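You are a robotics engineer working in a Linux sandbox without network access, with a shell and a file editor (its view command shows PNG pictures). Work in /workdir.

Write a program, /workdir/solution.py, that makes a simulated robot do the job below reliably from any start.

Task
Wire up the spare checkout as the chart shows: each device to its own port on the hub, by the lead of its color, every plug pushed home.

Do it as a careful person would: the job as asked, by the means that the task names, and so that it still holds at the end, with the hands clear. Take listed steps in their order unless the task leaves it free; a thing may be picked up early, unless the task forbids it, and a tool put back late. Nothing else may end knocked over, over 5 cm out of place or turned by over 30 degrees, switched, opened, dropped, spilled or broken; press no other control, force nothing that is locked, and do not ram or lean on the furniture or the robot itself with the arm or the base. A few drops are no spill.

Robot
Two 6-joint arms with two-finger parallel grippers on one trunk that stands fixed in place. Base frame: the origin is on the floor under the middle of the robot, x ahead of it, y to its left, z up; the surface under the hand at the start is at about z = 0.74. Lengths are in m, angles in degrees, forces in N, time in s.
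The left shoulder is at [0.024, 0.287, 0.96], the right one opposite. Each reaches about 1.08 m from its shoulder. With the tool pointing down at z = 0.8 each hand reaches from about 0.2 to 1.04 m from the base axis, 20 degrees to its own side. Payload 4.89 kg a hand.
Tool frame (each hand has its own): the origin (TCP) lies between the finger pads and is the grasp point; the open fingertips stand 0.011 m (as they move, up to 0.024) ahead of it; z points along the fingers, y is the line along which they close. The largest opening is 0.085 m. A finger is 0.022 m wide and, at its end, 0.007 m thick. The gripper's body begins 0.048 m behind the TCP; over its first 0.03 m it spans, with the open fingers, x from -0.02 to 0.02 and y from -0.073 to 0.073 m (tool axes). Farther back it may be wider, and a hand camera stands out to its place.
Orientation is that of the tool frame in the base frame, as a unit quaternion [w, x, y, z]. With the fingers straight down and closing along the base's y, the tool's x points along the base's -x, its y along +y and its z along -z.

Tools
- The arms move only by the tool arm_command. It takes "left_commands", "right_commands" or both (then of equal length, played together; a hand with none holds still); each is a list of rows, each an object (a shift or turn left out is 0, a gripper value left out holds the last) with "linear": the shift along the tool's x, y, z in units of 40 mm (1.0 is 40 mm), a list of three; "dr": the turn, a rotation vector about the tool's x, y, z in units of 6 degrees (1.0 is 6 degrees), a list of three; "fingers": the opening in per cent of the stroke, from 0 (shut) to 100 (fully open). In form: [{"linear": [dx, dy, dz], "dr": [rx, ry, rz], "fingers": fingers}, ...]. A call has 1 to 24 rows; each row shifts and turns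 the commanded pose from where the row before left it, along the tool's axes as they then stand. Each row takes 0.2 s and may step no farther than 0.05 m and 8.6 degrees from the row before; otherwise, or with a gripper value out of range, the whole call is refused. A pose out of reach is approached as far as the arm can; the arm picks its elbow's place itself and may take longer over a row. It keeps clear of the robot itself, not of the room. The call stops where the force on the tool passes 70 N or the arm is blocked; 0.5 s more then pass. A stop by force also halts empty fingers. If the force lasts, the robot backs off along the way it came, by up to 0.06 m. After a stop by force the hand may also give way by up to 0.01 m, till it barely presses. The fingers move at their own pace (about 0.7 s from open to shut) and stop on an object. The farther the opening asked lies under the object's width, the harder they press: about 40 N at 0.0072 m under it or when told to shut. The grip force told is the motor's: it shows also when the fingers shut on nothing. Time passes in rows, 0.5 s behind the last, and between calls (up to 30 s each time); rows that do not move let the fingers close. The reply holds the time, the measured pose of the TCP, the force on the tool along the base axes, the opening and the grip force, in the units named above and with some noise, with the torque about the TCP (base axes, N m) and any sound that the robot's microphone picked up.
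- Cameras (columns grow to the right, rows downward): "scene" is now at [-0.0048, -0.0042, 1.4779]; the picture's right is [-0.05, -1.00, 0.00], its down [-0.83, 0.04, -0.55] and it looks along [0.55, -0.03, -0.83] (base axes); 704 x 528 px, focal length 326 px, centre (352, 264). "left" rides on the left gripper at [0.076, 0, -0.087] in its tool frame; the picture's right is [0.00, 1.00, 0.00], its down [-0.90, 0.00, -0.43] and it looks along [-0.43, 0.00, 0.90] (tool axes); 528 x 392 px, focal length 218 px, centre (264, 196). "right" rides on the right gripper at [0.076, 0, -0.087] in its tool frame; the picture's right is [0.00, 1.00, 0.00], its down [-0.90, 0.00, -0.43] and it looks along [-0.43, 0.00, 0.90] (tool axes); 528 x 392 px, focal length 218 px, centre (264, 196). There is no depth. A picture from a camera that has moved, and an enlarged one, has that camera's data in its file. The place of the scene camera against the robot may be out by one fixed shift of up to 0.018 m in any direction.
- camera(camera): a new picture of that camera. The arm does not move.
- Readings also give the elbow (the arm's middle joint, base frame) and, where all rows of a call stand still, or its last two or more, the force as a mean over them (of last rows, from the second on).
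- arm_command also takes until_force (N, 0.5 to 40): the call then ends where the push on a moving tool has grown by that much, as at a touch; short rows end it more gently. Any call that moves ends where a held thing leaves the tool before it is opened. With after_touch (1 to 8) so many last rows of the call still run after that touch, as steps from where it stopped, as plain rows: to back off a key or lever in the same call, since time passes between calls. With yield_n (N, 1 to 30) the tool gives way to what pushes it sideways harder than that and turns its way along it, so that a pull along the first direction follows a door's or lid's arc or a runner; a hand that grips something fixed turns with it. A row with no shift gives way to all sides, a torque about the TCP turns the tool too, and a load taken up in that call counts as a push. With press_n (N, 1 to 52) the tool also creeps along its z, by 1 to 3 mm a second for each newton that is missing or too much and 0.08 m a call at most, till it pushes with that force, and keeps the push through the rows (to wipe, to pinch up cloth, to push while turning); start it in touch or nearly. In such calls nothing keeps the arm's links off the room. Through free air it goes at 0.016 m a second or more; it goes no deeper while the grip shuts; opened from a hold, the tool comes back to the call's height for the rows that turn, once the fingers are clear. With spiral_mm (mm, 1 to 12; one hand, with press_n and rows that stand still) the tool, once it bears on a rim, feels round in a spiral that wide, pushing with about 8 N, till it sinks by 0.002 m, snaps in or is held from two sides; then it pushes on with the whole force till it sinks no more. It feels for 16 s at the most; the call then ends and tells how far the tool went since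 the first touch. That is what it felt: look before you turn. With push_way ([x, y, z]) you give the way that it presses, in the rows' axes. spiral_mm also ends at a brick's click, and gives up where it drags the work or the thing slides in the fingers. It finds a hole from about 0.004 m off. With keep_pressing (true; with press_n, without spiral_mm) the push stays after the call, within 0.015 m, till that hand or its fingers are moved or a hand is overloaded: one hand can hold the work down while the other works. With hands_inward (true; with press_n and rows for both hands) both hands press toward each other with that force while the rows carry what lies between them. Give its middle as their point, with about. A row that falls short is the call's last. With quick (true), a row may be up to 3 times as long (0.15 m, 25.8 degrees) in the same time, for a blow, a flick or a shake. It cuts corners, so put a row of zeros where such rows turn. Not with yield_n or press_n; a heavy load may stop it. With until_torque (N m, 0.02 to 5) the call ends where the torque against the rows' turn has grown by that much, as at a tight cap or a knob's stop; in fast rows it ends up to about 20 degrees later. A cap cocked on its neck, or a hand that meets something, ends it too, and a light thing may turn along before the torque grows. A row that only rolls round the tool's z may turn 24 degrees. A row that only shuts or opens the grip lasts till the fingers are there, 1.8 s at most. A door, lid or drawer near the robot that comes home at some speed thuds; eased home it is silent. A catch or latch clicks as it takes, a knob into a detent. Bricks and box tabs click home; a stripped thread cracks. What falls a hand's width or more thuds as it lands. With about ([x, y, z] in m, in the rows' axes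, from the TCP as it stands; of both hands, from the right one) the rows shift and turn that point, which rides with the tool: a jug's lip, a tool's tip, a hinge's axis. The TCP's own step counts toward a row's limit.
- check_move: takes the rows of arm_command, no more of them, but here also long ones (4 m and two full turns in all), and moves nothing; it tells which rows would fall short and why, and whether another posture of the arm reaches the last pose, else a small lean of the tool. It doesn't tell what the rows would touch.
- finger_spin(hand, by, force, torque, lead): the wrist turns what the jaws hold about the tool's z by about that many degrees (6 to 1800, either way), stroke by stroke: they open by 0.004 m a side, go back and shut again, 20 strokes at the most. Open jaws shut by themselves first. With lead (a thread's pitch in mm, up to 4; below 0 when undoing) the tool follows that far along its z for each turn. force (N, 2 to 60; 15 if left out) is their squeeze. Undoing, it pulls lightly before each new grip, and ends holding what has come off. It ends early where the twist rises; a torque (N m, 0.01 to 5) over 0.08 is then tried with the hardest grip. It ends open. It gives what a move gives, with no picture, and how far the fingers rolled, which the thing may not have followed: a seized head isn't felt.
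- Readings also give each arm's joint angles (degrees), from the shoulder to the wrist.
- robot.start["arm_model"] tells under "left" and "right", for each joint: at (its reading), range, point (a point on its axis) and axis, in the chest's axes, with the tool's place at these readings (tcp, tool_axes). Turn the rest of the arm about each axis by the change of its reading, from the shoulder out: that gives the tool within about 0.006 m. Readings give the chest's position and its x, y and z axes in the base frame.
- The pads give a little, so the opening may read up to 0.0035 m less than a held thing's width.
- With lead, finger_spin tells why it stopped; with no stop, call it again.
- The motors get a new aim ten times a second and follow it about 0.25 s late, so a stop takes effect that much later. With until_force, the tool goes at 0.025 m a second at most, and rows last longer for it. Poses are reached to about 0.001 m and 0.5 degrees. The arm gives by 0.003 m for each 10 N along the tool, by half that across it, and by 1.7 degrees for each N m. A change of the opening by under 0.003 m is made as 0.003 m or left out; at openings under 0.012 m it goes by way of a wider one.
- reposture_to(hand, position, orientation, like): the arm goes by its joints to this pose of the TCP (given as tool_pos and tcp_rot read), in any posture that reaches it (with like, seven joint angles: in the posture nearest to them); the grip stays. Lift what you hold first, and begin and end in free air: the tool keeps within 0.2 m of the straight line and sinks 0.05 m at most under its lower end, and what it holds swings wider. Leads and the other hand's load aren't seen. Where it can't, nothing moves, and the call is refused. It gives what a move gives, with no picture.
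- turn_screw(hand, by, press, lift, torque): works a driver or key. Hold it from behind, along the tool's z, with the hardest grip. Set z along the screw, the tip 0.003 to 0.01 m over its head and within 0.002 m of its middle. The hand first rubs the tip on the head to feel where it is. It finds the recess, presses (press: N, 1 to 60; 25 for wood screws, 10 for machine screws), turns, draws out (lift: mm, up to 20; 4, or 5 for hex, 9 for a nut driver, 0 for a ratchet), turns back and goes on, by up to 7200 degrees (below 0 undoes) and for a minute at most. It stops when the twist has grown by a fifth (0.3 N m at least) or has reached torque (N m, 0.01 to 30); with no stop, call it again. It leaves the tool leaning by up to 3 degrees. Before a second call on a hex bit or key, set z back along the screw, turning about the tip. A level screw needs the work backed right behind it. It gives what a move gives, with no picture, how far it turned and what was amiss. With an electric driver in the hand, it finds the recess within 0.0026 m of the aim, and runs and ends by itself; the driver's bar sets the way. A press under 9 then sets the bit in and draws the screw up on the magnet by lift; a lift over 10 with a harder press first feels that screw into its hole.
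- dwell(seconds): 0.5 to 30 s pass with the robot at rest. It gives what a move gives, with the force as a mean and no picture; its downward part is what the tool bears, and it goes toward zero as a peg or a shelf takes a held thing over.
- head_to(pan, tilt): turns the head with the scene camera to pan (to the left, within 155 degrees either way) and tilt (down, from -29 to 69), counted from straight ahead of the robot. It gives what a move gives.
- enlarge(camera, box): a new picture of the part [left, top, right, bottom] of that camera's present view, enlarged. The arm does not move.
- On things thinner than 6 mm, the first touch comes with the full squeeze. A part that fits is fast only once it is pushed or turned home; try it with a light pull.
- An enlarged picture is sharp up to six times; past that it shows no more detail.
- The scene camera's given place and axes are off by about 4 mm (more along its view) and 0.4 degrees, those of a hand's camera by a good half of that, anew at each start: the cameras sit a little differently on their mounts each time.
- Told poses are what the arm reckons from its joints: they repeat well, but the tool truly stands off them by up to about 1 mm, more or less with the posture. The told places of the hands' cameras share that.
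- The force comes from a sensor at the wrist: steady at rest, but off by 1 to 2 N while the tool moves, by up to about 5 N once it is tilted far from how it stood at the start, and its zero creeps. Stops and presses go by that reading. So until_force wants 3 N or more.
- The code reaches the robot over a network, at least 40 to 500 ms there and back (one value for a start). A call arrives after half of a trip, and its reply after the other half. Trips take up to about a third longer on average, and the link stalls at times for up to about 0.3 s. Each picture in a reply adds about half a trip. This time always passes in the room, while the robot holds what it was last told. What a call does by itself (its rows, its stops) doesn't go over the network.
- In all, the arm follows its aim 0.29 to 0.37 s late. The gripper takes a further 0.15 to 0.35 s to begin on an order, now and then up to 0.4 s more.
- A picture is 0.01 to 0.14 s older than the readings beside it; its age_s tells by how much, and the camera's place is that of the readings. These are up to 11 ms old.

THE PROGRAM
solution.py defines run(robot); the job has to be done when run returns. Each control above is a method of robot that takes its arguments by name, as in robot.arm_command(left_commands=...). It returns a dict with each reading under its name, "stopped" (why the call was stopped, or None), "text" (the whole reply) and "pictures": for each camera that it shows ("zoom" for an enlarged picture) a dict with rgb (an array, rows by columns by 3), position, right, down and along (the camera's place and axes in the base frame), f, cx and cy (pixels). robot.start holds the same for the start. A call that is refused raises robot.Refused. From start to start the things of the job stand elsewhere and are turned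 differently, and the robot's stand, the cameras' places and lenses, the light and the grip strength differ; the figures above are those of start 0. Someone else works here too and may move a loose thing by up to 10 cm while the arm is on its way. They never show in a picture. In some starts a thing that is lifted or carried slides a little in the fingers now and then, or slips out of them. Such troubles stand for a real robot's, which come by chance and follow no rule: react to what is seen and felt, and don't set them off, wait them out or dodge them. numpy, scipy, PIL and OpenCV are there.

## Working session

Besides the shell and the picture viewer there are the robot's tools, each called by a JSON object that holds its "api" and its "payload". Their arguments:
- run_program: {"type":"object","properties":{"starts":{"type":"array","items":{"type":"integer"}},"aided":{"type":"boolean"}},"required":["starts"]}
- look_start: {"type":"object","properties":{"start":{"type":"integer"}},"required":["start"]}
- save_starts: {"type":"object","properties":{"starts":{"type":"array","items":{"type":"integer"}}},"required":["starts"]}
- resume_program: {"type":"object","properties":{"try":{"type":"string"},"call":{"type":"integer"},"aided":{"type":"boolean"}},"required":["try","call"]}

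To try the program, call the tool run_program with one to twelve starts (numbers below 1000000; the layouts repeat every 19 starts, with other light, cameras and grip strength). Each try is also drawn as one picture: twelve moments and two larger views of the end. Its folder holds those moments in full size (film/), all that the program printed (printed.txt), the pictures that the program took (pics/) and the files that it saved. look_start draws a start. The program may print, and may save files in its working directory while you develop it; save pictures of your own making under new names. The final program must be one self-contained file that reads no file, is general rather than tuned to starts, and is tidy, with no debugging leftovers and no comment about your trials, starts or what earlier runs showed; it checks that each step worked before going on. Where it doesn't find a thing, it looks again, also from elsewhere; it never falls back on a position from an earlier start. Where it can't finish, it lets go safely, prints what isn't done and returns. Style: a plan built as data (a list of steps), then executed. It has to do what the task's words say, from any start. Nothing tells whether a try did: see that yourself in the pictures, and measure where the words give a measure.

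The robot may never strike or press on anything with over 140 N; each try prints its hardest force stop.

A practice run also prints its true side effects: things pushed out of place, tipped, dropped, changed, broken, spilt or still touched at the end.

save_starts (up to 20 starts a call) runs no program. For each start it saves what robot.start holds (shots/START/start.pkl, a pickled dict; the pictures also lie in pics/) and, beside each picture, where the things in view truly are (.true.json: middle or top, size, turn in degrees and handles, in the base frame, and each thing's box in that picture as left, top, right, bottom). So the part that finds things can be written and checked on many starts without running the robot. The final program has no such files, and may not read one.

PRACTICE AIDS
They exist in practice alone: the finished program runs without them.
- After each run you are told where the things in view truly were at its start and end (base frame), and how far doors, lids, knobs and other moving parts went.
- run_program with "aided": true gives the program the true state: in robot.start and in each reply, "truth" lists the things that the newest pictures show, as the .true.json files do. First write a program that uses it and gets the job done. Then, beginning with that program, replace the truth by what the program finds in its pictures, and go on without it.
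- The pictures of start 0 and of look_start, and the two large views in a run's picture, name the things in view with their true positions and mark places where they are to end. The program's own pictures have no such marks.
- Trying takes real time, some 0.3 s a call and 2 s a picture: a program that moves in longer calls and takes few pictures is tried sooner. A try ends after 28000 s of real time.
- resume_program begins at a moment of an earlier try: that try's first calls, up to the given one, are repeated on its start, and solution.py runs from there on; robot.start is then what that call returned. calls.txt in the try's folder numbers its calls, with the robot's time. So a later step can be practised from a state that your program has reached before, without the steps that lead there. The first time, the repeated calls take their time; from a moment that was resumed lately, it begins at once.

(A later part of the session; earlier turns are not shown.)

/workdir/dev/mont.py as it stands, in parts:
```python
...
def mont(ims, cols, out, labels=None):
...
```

{"api": "run_program", "payload": {"starts": [76,78,79,83,85,93,94,77,81,86,88,91]}}

```text
start 76: the program ran to its end; ended at 552 s after 436 calls; force stops 0; side effects: none; picture: runs/017_start76/film.png
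truly, at the start (base frame, m): green lead middle [0.366, 0.208, 0.744]; green plug middle [0.475, 0.164, 0.746], turned -86.0 degrees; green plug middle [0.472, 0.265, 0.746], turned -83.0 degrees; blue lead middle [0.369, 0.111, 0.743]; blue plug middle [0.443, 0.017, 0.746], turned -116.0 degrees; blue plug middle [0.488, 0.111, 0.746], turned -115.0 degrees; yellow lead middle [0.354, -0.096, 0.743]; yellow plug middle [0.456, -0.031, 0.747], turned -83.0 degrees; yellow plug middle [0.468, -0.134, 0.747], turned -83.0 degrees; red lead middle [0.37, -0.219, 0.743]; red plug middle [0.489, -0.218, 0.746], turned -115.0 degrees; red plug middle [0.445, -0.312, 0.746], turned -115.0 degrees; globe middle [0.548, 0.505, 0.788], turned 90.0 degrees; wiring chart middle [0.8, -0.088, 0.873], turned -84.0 degrees; machine lid middle [0.398, 0.48, 0.755], turned 90.0 degrees
truly, at the end (base frame, m): green lead middle [0.437, 0.157, 0.758]; green plug middle [0.532, 0.049, 0.772], turned -90.0 degrees; green plug middle [0.532, 0.265, 0.772], turned -90.0 degrees; blue lead middle [0.429, 0.077, 0.755]; blue plug middle [0.532, 0.003, 0.772], turned -90.0 degrees; blue plug middle [0.532, 0.146, 0.772], turned -90.0 degrees; yellow lead middle [0.429, -0.115, 0.755]; yellow plug middle [0.534, -0.043, 0.772], turned -90.0 degrees; yellow plug middle [0.534, -0.188, 0.772], turned -90.0 degrees; red lead middle [0.437, -0.196, 0.758]; red plug middle [0.532, -0.089, 0.772], turned -89.0 degrees; red plug middle [0.532, -0.303, 0.772], turned -90.0 degrees; machine lid middle [0.398, 0.48, 0.755], turned 90.0 degrees; globe middle [0.548, 0.505, 0.788], turned 90.0 degrees; lock knob middle [0.463, 0.61, 0.75], turned 90.0 degrees; sealing ring middle [0.343, 0.615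, 0.746], turned 90.0 degrees
Done: all eight plugs are home.

start 78: the program ran to its end; ended at 617 s after 432 calls; force stops 0; side effects: none; picture: runs/017_start78/film.png
truly, at the start (base frame, m): green lead middle [0.426, 0.19, 0.743]; green plug middle [0.501, 0.097, 0.746], turned -115.0 degrees; green plug middle [0.545, 0.192, 0.746], turned -115.0 degrees; blue lead middle [0.484, 0.037, 0.743]; blue plug middle [0.581, -0.019, 0.746], turned -100.0 degrees; blue plug middle [0.6, 0.083, 0.746], turned -100.0 degrees; yellow lead middle [0.443, -0.167, 0.743]; yellow plug middle [0.562, -0.146, 0.747], turned -106.0 degrees; yellow plug middle [0.534, -0.246, 0.747], turned -106.0 degrees; red lead middle [0.43, -0.456, 0.743]; red plug middle [0.496, -0.357, 0.746], turned -60.0 degrees; red plug middle [0.549, -0.447, 0.746], turned -60.0 degrees; globe middle [0.648, 0.405, 0.788], turned 90.0 degrees; machine lid middle [0.498, 0.38, 0.755], turned 90.0 degrees; wiring chart middle [0.91, -0.044, 0.873], turned -90.0 degrees
truly, at the end (base frame, m): green lead middle [0.537, 0.057, 0.757]; green plug middle [0.632, -0.051, 0.772], turned -90.0 degrees; green plug middle [0.632, 0.165, 0.772], turned -90.0 degrees; blue lead middle [0.529, -0.037, 0.755]; blue plug middle [0.632, -0.097, 0.772], turned -90.0 degrees; blue plug middle [0.632, 0.046, 0.772], turned -90.0 degrees; yellow lead middle [0.529, -0.215, 0.755]; yellow plug middle [0.634, -0.143, 0.772], turned -90.0 degrees; yellow plug middle [0.634, -0.288, 0.772], turned -90.0 degrees; red lead middle [0.537, -0.296, 0.758]; red plug middle [0.632, -0.189, 0.772], turned -90.0 degrees; red plug middle [0.632, -0.403, 0.772], turned -90.0 degrees; machine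 lid middle [0.498, 0.38, 0.755], turned 90.0 degrees; sealing ring middle [0.443, 0.515, 0.746], turned 90.0 degrees; globe middle [0.648, 0.405, 0.788], turned 90.0 degrees; lock knob middle [0.563, 0.51, 0.75], turned 90.0 degrees
Done: all eight plugs are home.

start 79: the program ran to its end; ended at 594 s after 434 calls; force stops 0; side effects: none; picture: runs/017_start79/film.png
truly, at the start (base frame, m): green lead middle [0.407, 0.268, 0.743]; green plug middle [0.486, 0.179, 0.746], turned -113.0 degrees; green plug middle [0.525, 0.275, 0.746], turned -113.0 degrees; blue lead middle [0.354, 0.015, 0.744]; blue plug middle [0.422, -0.082, 0.746], turned -117.0 degrees; blue plug middle [0.474, 0.01, 0.746], turned -119.0 degrees; yellow lead middle [0.397, -0.083, 0.743]; yellow plug middle [0.507, -0.036, 0.747], turned -93.0 degrees; yellow plug middle [0.506, -0.14, 0.747], turned -92.0 degrees; red lead middle [0.429, -0.317, 0.743]; red plug middle [0.539, -0.271, 0.746], turned -93.0 degrees; red plug middle [0.534, -0.375, 0.746], turned -93.0 degrees; globe middle [0.598, 0.505, 0.788], turned 90.0 degrees; machine lid middle [0.448, 0.48, 0.755], turned 90.0 degrees; wiring chart middle [0.865, -0.096, 0.873], turned -91.0 degrees
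truly, at the end (base frame, m): green lead middle [0.488, 0.157, 0.755]; green plug middle [0.582, 0.049, 0.772], turned -90.0 degrees; green plug middle [0.582, 0.265, 0.772], turned -90.0 degrees; blue lead middle [0.479, 0.075, 0.756]; blue plug middle [0.582, 0.003, 0.772], turned -90.0 degrees; blue plug middle [0.582, 0.146, 0.772], turned -90.0 degrees; yellow lead middle [0.479, -0.115, 0.755]; yellow plug middle [0.584, -0.043, 0.772], turned -90.0 degrees; yellow plug middle [0.584, -0.188, 0.772], turned -90.0 degrees; red lead middle [0.487, -0.197, 0.758]; red plug middle [0.582, -0.089, 0.772], turned -89.0 degrees; red plug middle [0.582, -0.303, 0.772], turned -90.0 degrees; machine lid middle [0.448, 0.48, 0.755], turned 90.0 degrees; globe middle [0.598, 0.505, 0.788], turned 90.0 degrees; sealing ring middle [0.393, 0.615, 0.746], turned 90.0 degrees; lock knob middle [0.513, 0.61, 0.75], turned 90.0 degrees
Done: all eight plugs are home.

start 83: the program ran to its end; ended at 618 s after 435 calls; force stops 0; side effects: none; picture: runs/017_start83/film.png
truly, at the start (base frame, m): green lead middle [0.4, 0.181, 0.743]; green plug middle [0.519, 0.183, 0.746], turned -63.0 degrees; green plug middle [0.472, 0.276, 0.746], turned -63.0 degrees; blue lead middle [0.422, 0.037, 0.743]; blue plug middle [0.518, -0.034, 0.746], turned -101.0 degrees; blue plug middle [0.537, 0.068, 0.746], turned -101.0 degrees; yellow lead middle [0.397, -0.177, 0.743]; yellow plug middle [0.501, -0.115, 0.747], turned -84.0 degrees; yellow plug middle [0.511, -0.218, 0.747], turned -84.0 degrees; red lead middle [0.327, -0.3, 0.742]; red plug middle [0.431, -0.242, 0.746], turned -87.0 degrees; red plug middle [0.437, -0.346, 0.746], turned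 -87.0 degrees; globe middle [0.598, 0.455, 0.788], turned 90.0 degrees; machine lid middle [0.448, 0.43, 0.755], turned 90.0 degrees; wiring chart middle [0.85, -0.08, 0.873], turned -94.0 degrees; gumball refill jar middle [0.878, 0.36, 0.815], turned -102.0 degrees
truly, at the end (base frame, m): green lead middle [0.487, 0.107, 0.758]; green plug middle [0.582, -0.001, 0.772], turned -90.0 degrees; green plug middle [0.582, 0.215, 0.772], turned -90.0 degrees; blue lead middle [0.479, 0.026, 0.755]; blue plug middle [0.582, -0.047, 0.772], turned -90.0 degrees; blue plug middle [0.582, 0.096, 0.772], turned -90.0 degrees; yellow lead middle [0.48, -0.167, 0.755]; yellow plug middle [0.584, -0.093, 0.772], turned -90.0 degrees; yellow plug middle [0.584, -0.238, 0.772], turned -90.0 degrees; red lead middle [0.487, -0.246, 0.758]; red plug middle [0.582, -0.139, 0.772], turned -90.0 degrees; red plug middle [0.582, -0.353, 0.772], turned -90.0 degrees; machine lid middle [0.448, 0.43, 0.755], turned 90.0 degrees; globe middle [0.598, 0.455, 0.788], turned 90.0 degrees; sealing ring middle [0.393, 0.565, 0.746], turned 90.0 degrees; lock knob middle [0.513, 0.56, 0.75], turned 90.0 degrees
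Done: all eight plugs are home.

start 85: the program ran to its end; ended at 527 s after 438 calls; force stops 0; side effects: none; picture: runs/017_start85/film.png
truly, at the start (base frame, m): green lead middle [0.377, 0.299, 0.743]; green plug middle [0.473, 0.229, 0.746], turned -100.0 degrees; green plug middle [0.491, 0.331, 0.746], turned -100.0 degrees; blue lead middle [0.335, 0.055, 0.743]; blue plug middle [0.425, -0.022, 0.746], turned -105.0 degrees; blue plug middle [0.451, 0.078, 0.746], turned -105.0 degrees; yellow lead middle [0.378, -0.179, 0.743]; yellow plug middle [0.458, -0.089, 0.747], turned -67.0 degrees; yellow plug middle [0.499, -0.184, 0.747], turned -67.0 degrees; red lead middle [0.403, -0.374, 0.743]; red plug middle [0.48, -0.283, 0.746], turned -66.0 degrees; red plug middle [0.522, -0.379, 0.746], turned -66.0 degrees; wiring chart middle [0.809, -0.02, 0.873], turned -92.0 degrees; globe middle [0.548, 0.505, 0.788], turned 90.0 degrees
truly, at the end (base frame, m): green lead middle [0.437, 0.157, 0.758]; green plug middle [0.532, 0.049, 0.772], turned -90.0 degrees; green plug middle [0.532, 0.265, 0.772], turned -90.0 degrees; blue lead middle [0.429, 0.075, 0.755]; blue plug middle [0.532, 0.003, 0.772], turned -90.0 degrees; blue plug middle [0.532, 0.146, 0.772], turned -90.0 degrees; yellow lead middle [0.429, -0.116, 0.755]; yellow plug middle [0.534, -0.043, 0.772], turned -90.0 degrees; yellow plug middle [0.534, -0.188, 0.772], turned -90.0 degrees; red lead middle [0.437, -0.196, 0.758]; red plug middle [0.532, -0.089, 0.772], turned -90.0 degrees; red plug middle [0.532, -0.303, 0.772], turned -90.0 degrees; machine lid middle [0.398, 0.48, 0.755], turned 90.0 degrees; globe middle [0.548, 0.505, 0.788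], turned 90.0 degrees; lock knob middle [0.463, 0.61, 0.75], turned 90.0 degrees; sealing ring middle [0.343, 0.615, 0.746], turned 90.0 degrees
Done: all eight plugs are home.

start 93: the program ran to its end; ended at 567 s after 429 calls; force stops 0; side effects: none; picture: runs/017_start93/film.png
truly, at the start (base frame, m): green lead middle [0.493, 0.124, 0.743]; green plug middle [0.61, 0.1, 0.746], turned -76.0 degrees; green plug middle [0.584, 0.201, 0.746], turned -76.0 degrees; blue lead middle [0.413, -0.037, 0.743]; blue plug middle [0.516, -0.096, 0.746], turned -94.0 degrees; blue plug middle [0.523, 0.008, 0.746], turned -94.0 degrees; yellow lead middle [0.452, -0.214, 0.743]; yellow plug middle [0.571, -0.194, 0.747], turned -106.0 degrees; yellow plug middle [0.542, -0.294, 0.747], turned -106.0 degrees; red lead middle [0.487, -0.395, 0.743]; red plug middle [0.592, -0.337, 0.746], turned -87.0 degrees; red plug middle [0.597, -0.441, 0.746], turned -87.0 degrees; machine lid middle [0.498, 0.38, 0.755], turned 90.0 degrees; globe middle [0.648, 0.405, 0.788], turned 90.0 degrees
truly, at the end (base frame, m): green lead middle [0.537, 0.057, 0.758]; green plug middle [0.632, -0.051, 0.772], turned -90.0 degrees; green plug middle [0.632, 0.165, 0.772], turned -90.0 degrees; blue lead middle [0.529, -0.026, 0.755]; blue plug middle [0.632, -0.097, 0.772], turned -90.0 degrees; blue plug middle [0.632, 0.046, 0.772], turned -90.0 degrees; yellow lead middle [0.529, -0.216, 0.755]; yellow plug middle [0.634, -0.143, 0.772], turned -90.0 degrees; yellow plug middle [0.634, -0.288, 0.772], turned -90.0 degrees; red lead middle [0.537, -0.296, 0.758]; red plug middle [0.632, -0.189, 0.772], turned -90.0 degrees; red plug middle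 [0.632, -0.403, 0.772], turned -90.0 degrees; machine lid middle [0.498, 0.38, 0.755], turned 90.0 degrees; sealing ring middle [0.443, 0.515, 0.746], turned 90.0 degrees; globe middle [0.648, 0.405, 0.788], turned 90.0 degrees; lock knob middle [0.563, 0.51, 0.75], turned 90.0 degrees
Done: all eight plugs are home.

start 94: the program ran to its end; ended at 538 s after 471 calls; force stops 0; side effects: none; picture: runs/017_start94/film.png
truly, at the start (base frame, m): green lead middle [0.358, 0.28, 0.743]; green plug middle [0.443, 0.197, 0.746], turned -108.0 degrees; green plug middle [0.476, 0.296, 0.746], turned -108.0 degrees; blue lead middle [0.348, 0.068, 0.743]; blue plug middle [0.441, -0.006, 0.746], turned -103.0 degrees; blue plug middle [0.464, 0.095, 0.746], turned -103.0 degrees; yellow lead middle [0.368, -0.176, 0.743]; yellow plug middle [0.441, -0.08, 0.747], turned -63.0 degrees; yellow plug middle [0.488, -0.172, 0.747], turned -63.0 degrees; red lead middle [0.4, -0.337, 0.743]; red plug middle [0.508, -0.286, 0.746], turned -90.0 degrees; red plug middle [0.507, -0.39, 0.746], turned -90.0 degrees; wiring chart middle [0.797, -0.049, 0.873], turned -89.0 degrees; gumball refill jar middle [0.828, 0.41, 0.815], turned -102.0 degrees; globe middle [0.548, 0.505, 0.788], turned 90.0 degrees
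truly, at the end (base frame, m): green lead middle [0.437, 0.157, 0.757]; green plug middle [0.532, 0.049, 0.772], turned -90.0 degrees; green plug middle [0.532, 0.265, 0.772], turned -90.0 degrees; blue lead middle [0.429, 0.074, 0.755]; blue plug middle [0.532, 0.003, 0.771], turned -90.0 degrees; blue plug middle [0.532, 0.146, 0.772], turned -90.0 degrees; yellow lead middle [0.429, -0.116, 0.755]; yellow plug middle [0.534, -0.043, 0.772], turned -90.0 degrees; yellow plug middle [0.534, -0.188, 0.772], turned -90.0 degrees; red lead middle [0.437, -0.197, 0.758]; red plug middle [0.532, -0.089, 0.772], turned -89.0 degrees; red plug middle [0.532, -0.303, 0.772], turned -90.0 degrees; machine lid middle [0.398, 0.48, 0.755], turned 90.0 degrees; globe middle [0.548, 0.505, 0.788], turned 90.0 degrees; lock knob middle [0.463, 0.61, 0.75], turned 90.0 degrees; sealing ring middle [0.343, 0.615, 0.746], turned 90.0 degrees
connect: the hand has no room at the red plug
Done: all eight plugs are home.

start 77: the program ran to its end; ended at 572 s after 434 calls; force stops 0; side effects: none; picture: runs/017_start77/film.png
truly, at the start (base frame, m): green lead middle [0.319, 0.15, 0.742]; green plug middle [0.406, 0.065, 0.746], turned -108.0 degrees; green plug middle [0.436, 0.169, 0.747], turned -110.0 degrees; blue lead middle [0.445, 0.191, 0.743]; blue plug middle [0.525, 0.102, 0.746], turned -112.0 degrees; blue plug middle [0.564, 0.199, 0.746], turned -112.0 degrees; yellow lead middle [0.371, -0.088, 0.743]; yellow plug middle [0.489, -0.059, 0.747], turned -102.0 degrees; yellow plug middle [0.467, -0.161, 0.747], turned -102.0 degrees; red lead middle [0.434, -0.376, 0.743]; red plug middle [0.509, -0.283, 0.746], turned -65.0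 degrees; red plug middle [0.553, -0.377, 0.746], turned -65.0 degrees; globe middle [0.598, 0.505, 0.788], turned 90.0 degrees; gumball refill jar middle [0.878, 0.41, 0.815], turned -102.0 degrees; machine lid middle [0.448, 0.48, 0.755], turned 90.0 degrees; wiring chart middle [0.848, -0.121, 0.873], turned -97.0 degrees
truly, at the end (base frame, m): green lead middle [0.488, 0.157, 0.755]; green plug middle [0.582, 0.049, 0.772], turned -90.0 degrees; green plug middle [0.582, 0.265, 0.772], turned -90.0 degrees; blue lead middle [0.479, 0.076, 0.755]; blue plug middle [0.582, 0.003, 0.772], turned -90.0 degrees; blue plug middle [0.582, 0.146, 0.772], turned -90.0 degrees; yellow lead middle [0.479, -0.115, 0.755]; yellow plug middle [0.584, -0.043, 0.772], turned -90.0 degrees; yellow plug middle [0.584, -0.188, 0.772], turned -90.0 degrees; red lead middle [0.487, -0.196, 0.758]; red plug middle [0.582, -0.089, 0.772], turned -90.0 degrees; red plug middle [0.582, -0.303, 0.772], turned -90.0 degrees; machine lid middle [0.448, 0.48, 0.755], turned 90.0 degrees; globe middle [0.598, 0.505, 0.788], turned 90.0 degrees; sealing ring middle [0.393, 0.615, 0.746], turned 90.0 degrees; lock knob middle [0.513, 0.61, 0.75], turned 90.0 degrees
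Done: all eight plugs are home.

start 81: the program ran to its end; ended at 724 s after 536 calls; force stops 0; side effects: none; picture: runs/017_start81/film.png
truly, at the start (base frame, m): green lead middle [0.366, 0.143, 0.743]; green plug middle [0.455, 0.064, 0.746], turned -105.0 degrees; green plug middle [0.483, 0.165, 0.746], turned -105.0 degrees; blue lead middle [0.309, -0.014, 0.743]; blue plug middle [0.379, -0.111, 0.746], turned -118.0 degrees; blue plug middle [0.428, -0.019, 0.746], turned -118.0 degrees; yellow lead middle [0.386, -0.055, 0.748]; yellow plug middle [0.503, -0.043, 0.747], turned -110.0 degrees; yellow plug middle [0.467, -0.141, 0.747], turned -110.0 degrees; red lead middle [0.365, -0.243, 0.743]; red plug middle [0.479, -0.206, 0.746], turned -98.0 degrees; red plug middle [0.465, -0.309, 0.746], turned -98.0 degrees; wiring chart middle [0.807, 0.06, 0.873], turned -96.0 degrees; gumball refill jar middle [0.828, 0.41, 0.815], turned -102.0 degrees; globe middle [0.548, 0.505, 0.788], turned 90.0 degrees
truly, at the end (base frame, m): green lead middle [0.437, 0.16, 0.756]; green plug middle [0.532, 0.049, 0.772], turned -90.0 degrees; green plug middle [0.532, 0.265, 0.772], turned -90.0 degrees; blue lead middle [0.466, 0.11, 0.767]; blue plug middle [0.532, 0.003, 0.772], turned -90.0 degrees; blue plug middle [0.532, 0.146, 0.772], turned -90.0 degrees; yellow lead middle [0.433, -0.115, 0.757]; yellow plug middle [0.534, -0.043, 0.771], turned -90.0 degrees; yellow plug middle [0.535, -0.188, 0.772], turned -90.0 degrees; red lead middle [0.437, -0.195, 0.759]; red plug middle [0.533, -0.089, 0.772], turned -90.0 degrees; red plug middle [0.532, -0.303, 0.772], turned -91.0 degrees; machine lid middle [0.398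, 0.48, 0.755], turned 90.0 degrees; globe middle [0.548, 0.505, 0.788], turned 90.0 degrees; lock knob middle [0.463, 0.61, 0.75], turned 90.0 degrees; sealing ring middle [0.343, 0.615, 0.746], turned 90.0 degrees
connect: another cord lies on the blue plug
connect: the blue plug does not show between the fingers
connect: the blue plug does not show between the fingers
Done: all eight plugs are home.

start 86: the program ran to its end; ended at 532 s after 472 calls; force stops 0; side effects: none; picture: runs/017_start86/film.png
truly, at the start (base frame, m): green lead middle [0.346, 0.083, 0.74]; green plug middle [0.465, 0.076, 0.746], turned -68.0 degrees; green plug middle [0.425, 0.172, 0.746], turned -67.0 degrees; blue lead middle [0.495, 0.045, 0.743]; blue plug middle [0.605, -0.001, 0.746], turned -87.0 degrees; blue plug middle [0.599, 0.103, 0.746], turned -87.0 degrees; yellow lead middle [0.412, -0.062, 0.743]; yellow plug middle [0.53, -0.037, 0.747], turned -103.0 degrees; yellow plug middle [0.506, -0.138, 0.747], turned -103.0 degrees; red lead middle [0.478, -0.268, 0.743]; red plug middle [0.574, -0.197, 0.746], turned -79.0 degrees; red plug middle [0.594, -0.299, 0.746], turned -79.0 degrees; globe middle [0.648, 0.505, 0.788], turned 90.0 degrees; machine lid middle [0.498, 0.48, 0.755], turned 90.0 degrees; wiring chart middle [0.909, -0.073, 0.873], turned -87.0 degrees; gumball refill jar middle [0.928, 0.41, 0.815], turned -102.0 degrees
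truly, at the end (base frame, m): green lead middle [0.537, 0.156, 0.758]; green plug middle [0.632, 0.049, 0.772], turned -90.0 degrees; green plug middle [0.632, 0.265, 0.772], turned -90.0 degrees; blue lead middle [0.529, 0.074, 0.755]; blue plug middle [0.632, 0.003, 0.772], turned -90.0 degrees; blue plug middle [0.632, 0.146, 0.772], turned -90.0 degrees; yellow lead middle [0.529, -0.115, 0.755]; yellow plug middle [0.634, -0.043, 0.772], turned -90.0 degrees; yellow plug middle [0.634, -0.188, 0.772], turned -90.0 degrees; red lead middle [0.537, -0.197, 0.755]; red plug middle [0.632, -0.089, 0.772], turned -90.0 degrees; red plug middle [0.632, -0.303, 0.772], turned -90.0 degrees; machine lid middle [0.498, 0.48, 0.755], turned 90.0 degrees; globe middle [0.648, 0.505, 0.788], turned 90.0 degrees; sealing ring middle [0.443, 0.615, 0.746], turned 90.0 degrees; lock knob middle [0.563, 0.61, 0.75], turned 90.0 degrees
connect: another cord lies on the yellow plug
Done: all eight plugs are home.

start 88: the program ran to its end; ended at 511 s after 443 calls; force stops 0; side effects: none; picture: runs/017_start88/film.png
truly, at the start (base frame, m): green lead middle [0.3, 0.07, 0.744]; green plug middle [0.418, 0.062, 0.746], turned -65.0 degrees; green plug middle [0.38, 0.158, 0.746], turned -69.0 degrees; blue lead middle [0.347, 0.068, 0.743]; blue plug middle [0.452, 0.009, 0.746], turned -91.0 degrees; blue plug middle [0.456, 0.119, 0.746], turned -92.0 degrees; yellow lead middle [0.365, -0.113, 0.743]; yellow plug middle [0.461, -0.04, 0.747], turned -79.0 degrees; yellow plug middle [0.482, -0.142, 0.747], turned -79.0 degrees; red lead middle [0.373, -0.321, 0.743]; red plug middle [0.481, -0.27, 0.746], turned -90.0 degrees; red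 plug middle [0.48, -0.374, 0.746], turned -90.0 degrees; wiring chart middle [0.793, -0.113, 0.873], turned -90.0 degrees; globe middle [0.548, 0.505, 0.788], turned 90.0 degrees; machine lid middle [0.398, 0.48, 0.755], turned 90.0 degrees
truly, at the end (base frame, m): green lead middle [0.437, 0.156, 0.758]; green plug middle [0.532, 0.049, 0.772], turned -90.0 degrees; green plug middle [0.532, 0.265, 0.772], turned -90.0 degrees; blue lead middle [0.429, 0.077, 0.754]; blue plug middle [0.532, 0.003, 0.771], turned -90.0 degrees; blue plug middle [0.532, 0.146, 0.772], turned -90.0 degrees; yellow lead middle [0.429, -0.115, 0.755]; yellow plug middle [0.534, -0.043, 0.772], turned -90.0 degrees; yellow plug middle [0.534, -0.188, 0.772], turned -90.0 degrees; red lead middle [0.437, -0.196, 0.758]; red plug middle [0.532, -0.089, 0.772], turned -90.0 degrees; red plug middle [0.532, -0.303, 0.772], turned -90.0 degrees; machine lid middle [0.398, 0.48, 0.755], turned 90.0 degrees; globe middle [0.548, 0.505, 0.788], turned 90.0 degrees; lock knob middle [0.463, 0.61, 0.75], turned 90.0 degrees; sealing ring middle [0.343, 0.615, 0.746], turned 90.0 degrees
Done: all eight plugs are home.

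start 91: the program ran to its end; ended at 622 s after 439 calls; force stops 0; side effects: none; picture: runs/017_start91/film.png
truly, at the start (base frame, m): green lead middle [0.362, 0.195, 0.744]; green plug middle [0.48, 0.183, 0.746], turned -71.0 degrees; green plug middle [0.446, 0.281, 0.746], turned -69.0 degrees; blue lead middle [0.344, 0.128, 0.743]; blue plug middle [0.41, 0.029, 0.746], turned -121.0 degrees; blue plug middle [0.464, 0.117, 0.746], turned -119.0 degrees; yellow lead middle [0.358, -0.099, 0.743]; yellow plug middle [0.477, -0.08, 0.747], turned -107.0 degrees; yellow plug middle [0.447, -0.18, 0.747], turned -107.0 degrees; red lead middle [0.374, -0.261, 0.743]; red plug middle [0.493, -0.26, 0.746], turned -115.0 degrees; red plug middle [0.449, -0.354, 0.746], turned -115.0 degrees; wiring chart middle [0.795, -0.069, 0.873], turned -95.0 degrees; gumball refill jar middle [0.828, 0.41, 0.815], turned -102.0 degrees; globe middle [0.548, 0.505, 0.788], turned 90.0 degrees
truly, at the end (base frame, m): green lead middle [0.438, 0.157, 0.757]; green plug middle [0.532, 0.049, 0.772], turned -90.0 degrees; green plug middle [0.532, 0.265, 0.772], turned -90.0 degrees; blue lead middle [0.449, 0.06, 0.757]; blue plug middle [0.532, 0.003, 0.772], turned -90.0 degrees; blue plug middle [0.532, 0.146, 0.772], turned -89.0 degrees; yellow lead middle [0.429, -0.116, 0.755]; yellow plug middle [0.534, -0.043, 0.772], turned -89.0 degrees; yellow plug middle [0.535, -0.188, 0.772], turned -90.0 degrees; red lead middle [0.437, -0.196, 0.759]; red plug middle [0.532, -0.089, 0.772], turned -90.0 degrees; red plug middle [0.533, -0.303, 0.772], turned -90.0 degrees; machine lid middle [0.398, 0.48, 0.755], turned 90.0 degrees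; globe middle [0.548, 0.505, 0.788], turned 90.0 degrees; lock knob middle [0.463, 0.61, 0.75], turned 90.0 degrees; sealing ring middle [0.343, 0.615, 0.746], turned 90.0 degrees
Done: all eight plugs are home.
```

View /workdir/runs/017_start81/film.png

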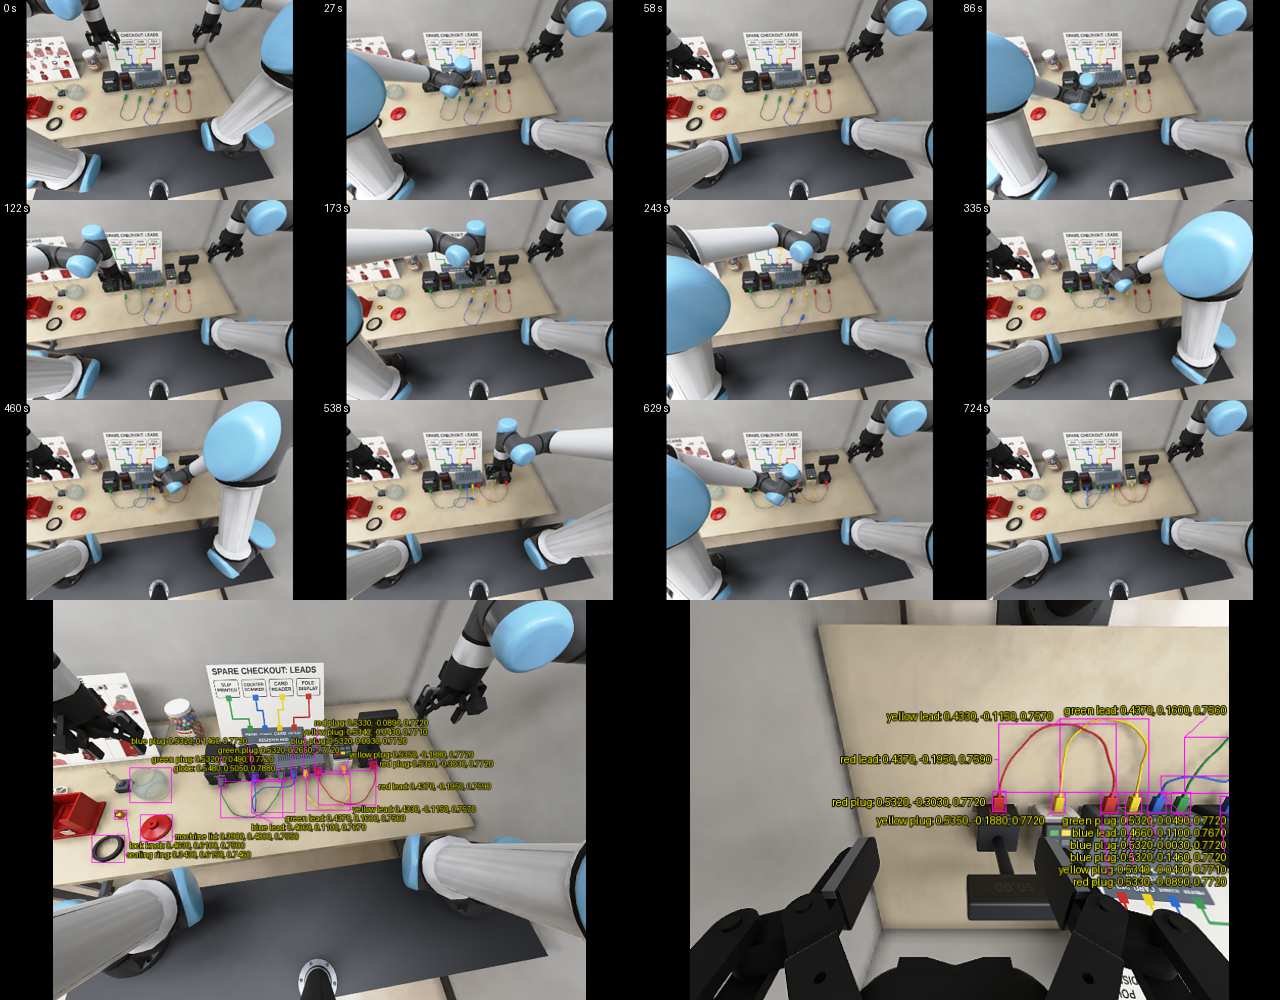

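```bash
cd /workdir/runs/017_start81; ls; ls pics | grep png | tr '\n' ' '; cat printed.txt; wc -l calls.txt; cut -c1-150 calls.txt | sed -n 1,12p; cat ../../dev/mont.py
```

```text
calls.txt
film
film.png
pics
printed.txt
solution.py
000_left.png 000_right.png 000_scene.png 005_scene.png 006_zoom.png 011_zoom.png 014_zoom.png 018_zoom.png 022_zoom.png 025_zoom.png 036_zoom.png 039_zoom.png 043_zoom.png 046_zoom.png 050_zoom.png 056_scene.png 057_zoom.png 058_scene.png 059_zoom.png 060_scene.png 061_zoom.png 066_zoom.png 072_zoom.png 081_zoom.png 087_zoom.png 111_zoom.png 117_zoom.png 123_zoom.png 131_zoom.png 137_zoom.png 157_zoom.png 163_zoom.png 169_zoom.png 176_zoom.png 180_zoom.png 205_zoom.png 208_zoom.png 212_zoom.png 217_scene.png 218_zoom.png 224_zoom.png 232_zoom.png 237_zoom.png 258_zoom.png 268_zoom.png 273_zoom.png 280_zoom.png 286_zoom.png 310_zoom.png 316_zoom.png 321_zoom.png 328_zoom.png 334_zoom.png 360_zoom.png 365_zoom.png 371_zoom.png 378_zoom.png 383_zoom.png 403_zoom.png 408_zoom.png 414_zoom.png 421_zoom.png 426_zoom.png 449_zoom.png 460_zoom.png 465_zoom.png 474_zoom.png 485_zoom.png 490_zoom.png 499_zoom.png 510_zoom.png 516_zoom.png 523_zoom.png 528_zoom.png 531_zoom.png 550_zoom.png 555_zoom.png 558_zoom.png 561_zoom.png 564_zoom.png 574_zoom.png 577_zoom.png 580_zoom.png 583_zoom.png connect: another cord lies on the blue plug
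connect: the blue plug does not show between the fingers
connect: the blue plug does not show between the fingers
Done: all eight plugs are home.
536 calls.txt
1 2.2 s arm_command
2 3.2 s arm_command
3 5.1 s arm_command
4 5.4 s camera
5 5.8 s enlarge
6 9.3 s arm_command
7 11.2 s arm_command
8 12.4 s dwell
9 12.7 s enlarge
10 14.8 s arm_command
11 16.1 s dwell
12 16.4 s enlarge
import sys
from PIL import Image, ImageDraw
def mont(ims, cols, out, labels=None):
    w=max(i.width for i in ims); h=max(i.height for i in ims)
    rows=(len(ims)+cols-1)//cols
    M=Image.new('RGB',(w*cols,h*rows))
    for k,i in enumerate(ims):
        i=i.copy()
        if labels: ImageDraw.Draw(i).text((3,3),str(labels[k]),fill=(255,0,255))
        M.paste(i,((k%cols)*w,(k//cols)*h))
    M.save(out)
```

```bash
cd /workdir; cat > dev/rp.py <<'E'
import sys,glob; sys.path.insert(0,'/workdir/dev')
from mont import *
cols,w=int(sys.argv[1]),int(sys.argv[2]); ims=[];labels=[]
for a in sys.argv[3:]:
    run,idx=a.split(':')
    for i in idx.split(','):
        f=glob.glob(f'/workdir/runs/{run}/pics/{int(i):03d}_*.png')[0]; im=Image.open(f).convert('RGB')
        ims.append(im.resize((w,int(im.height*w/im.width)),Image.LANCZOS)); labels.append(f.split('/')[-1])
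mont(ims,cols,'/workdir/dev/a.png',labels)
E
python dev/rp.py 4 400 017_start81:163,169,176,180,205,208,212,218,224,232,237,258,268,273,280,286
```

```text
(no output)
```

View /workdir/dev/a.png

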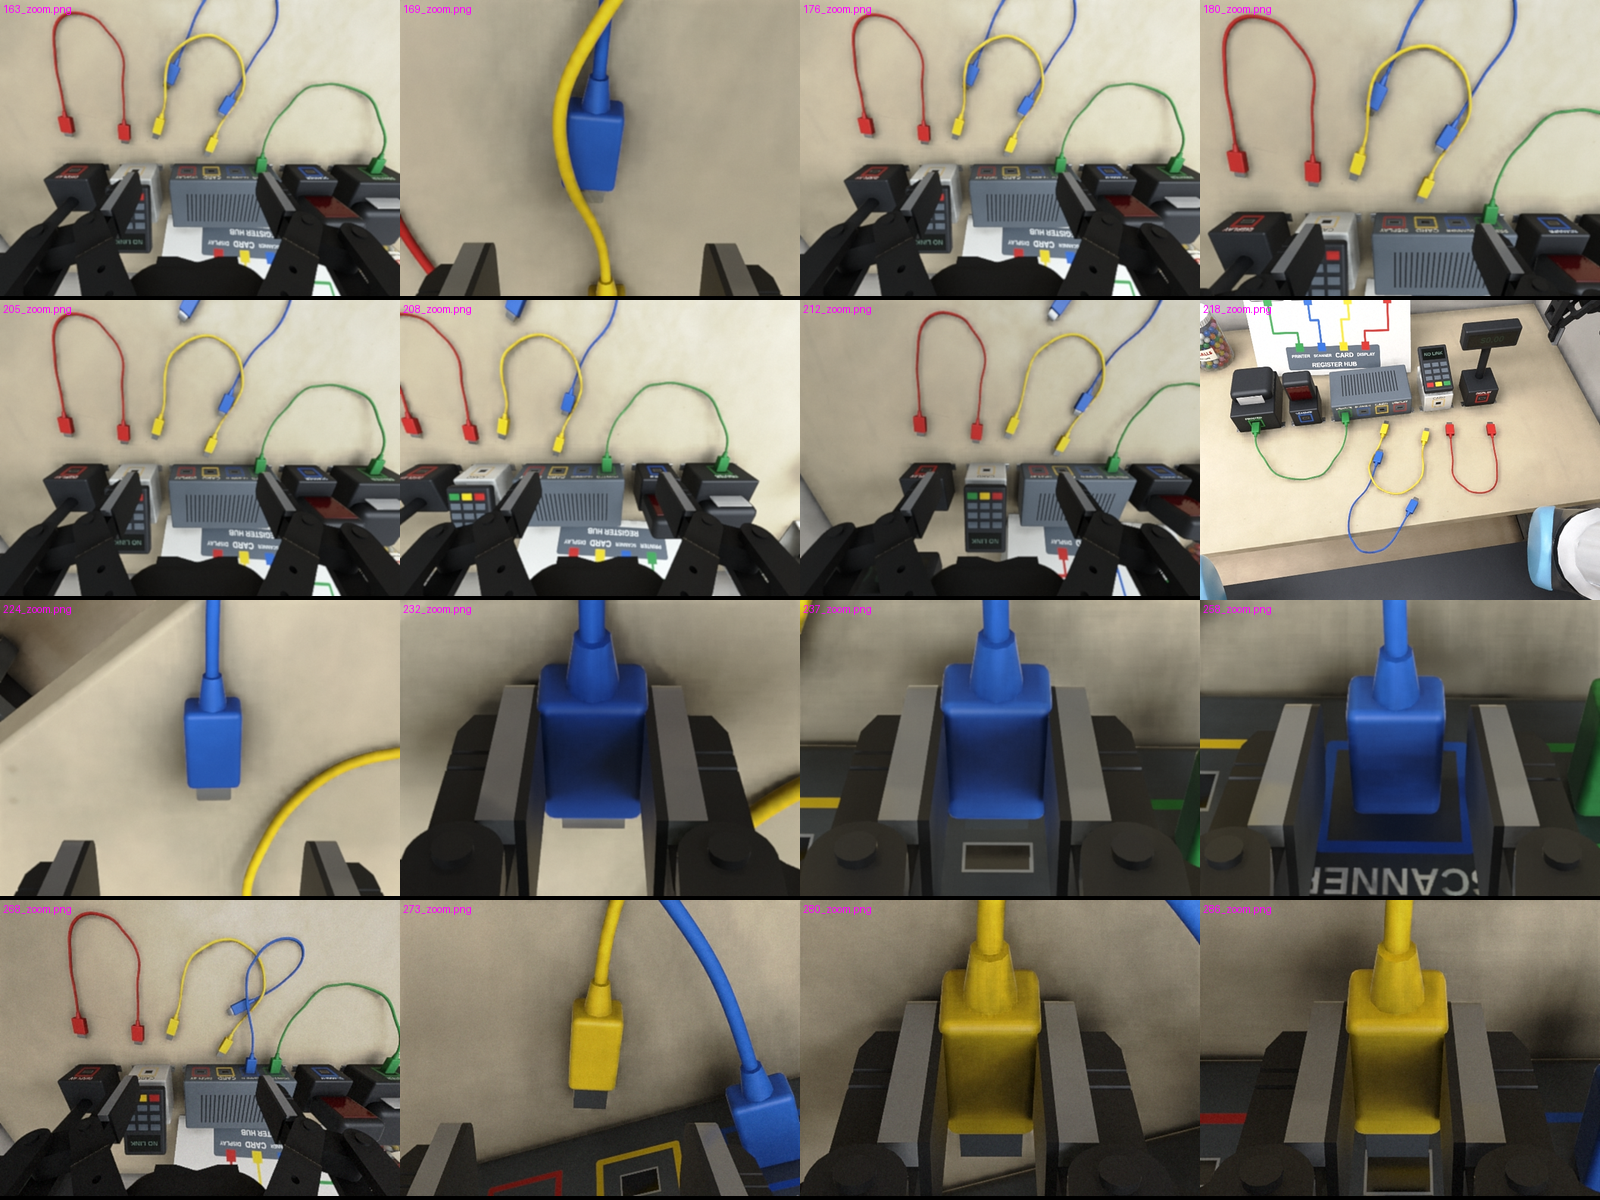

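```bash
cd /workdir; python dev/rp.py 4 400 017_start81:449,460,465,474,485,490,499,510,516,523,528,531,550,555,558,561
```

```text
(no output)
```

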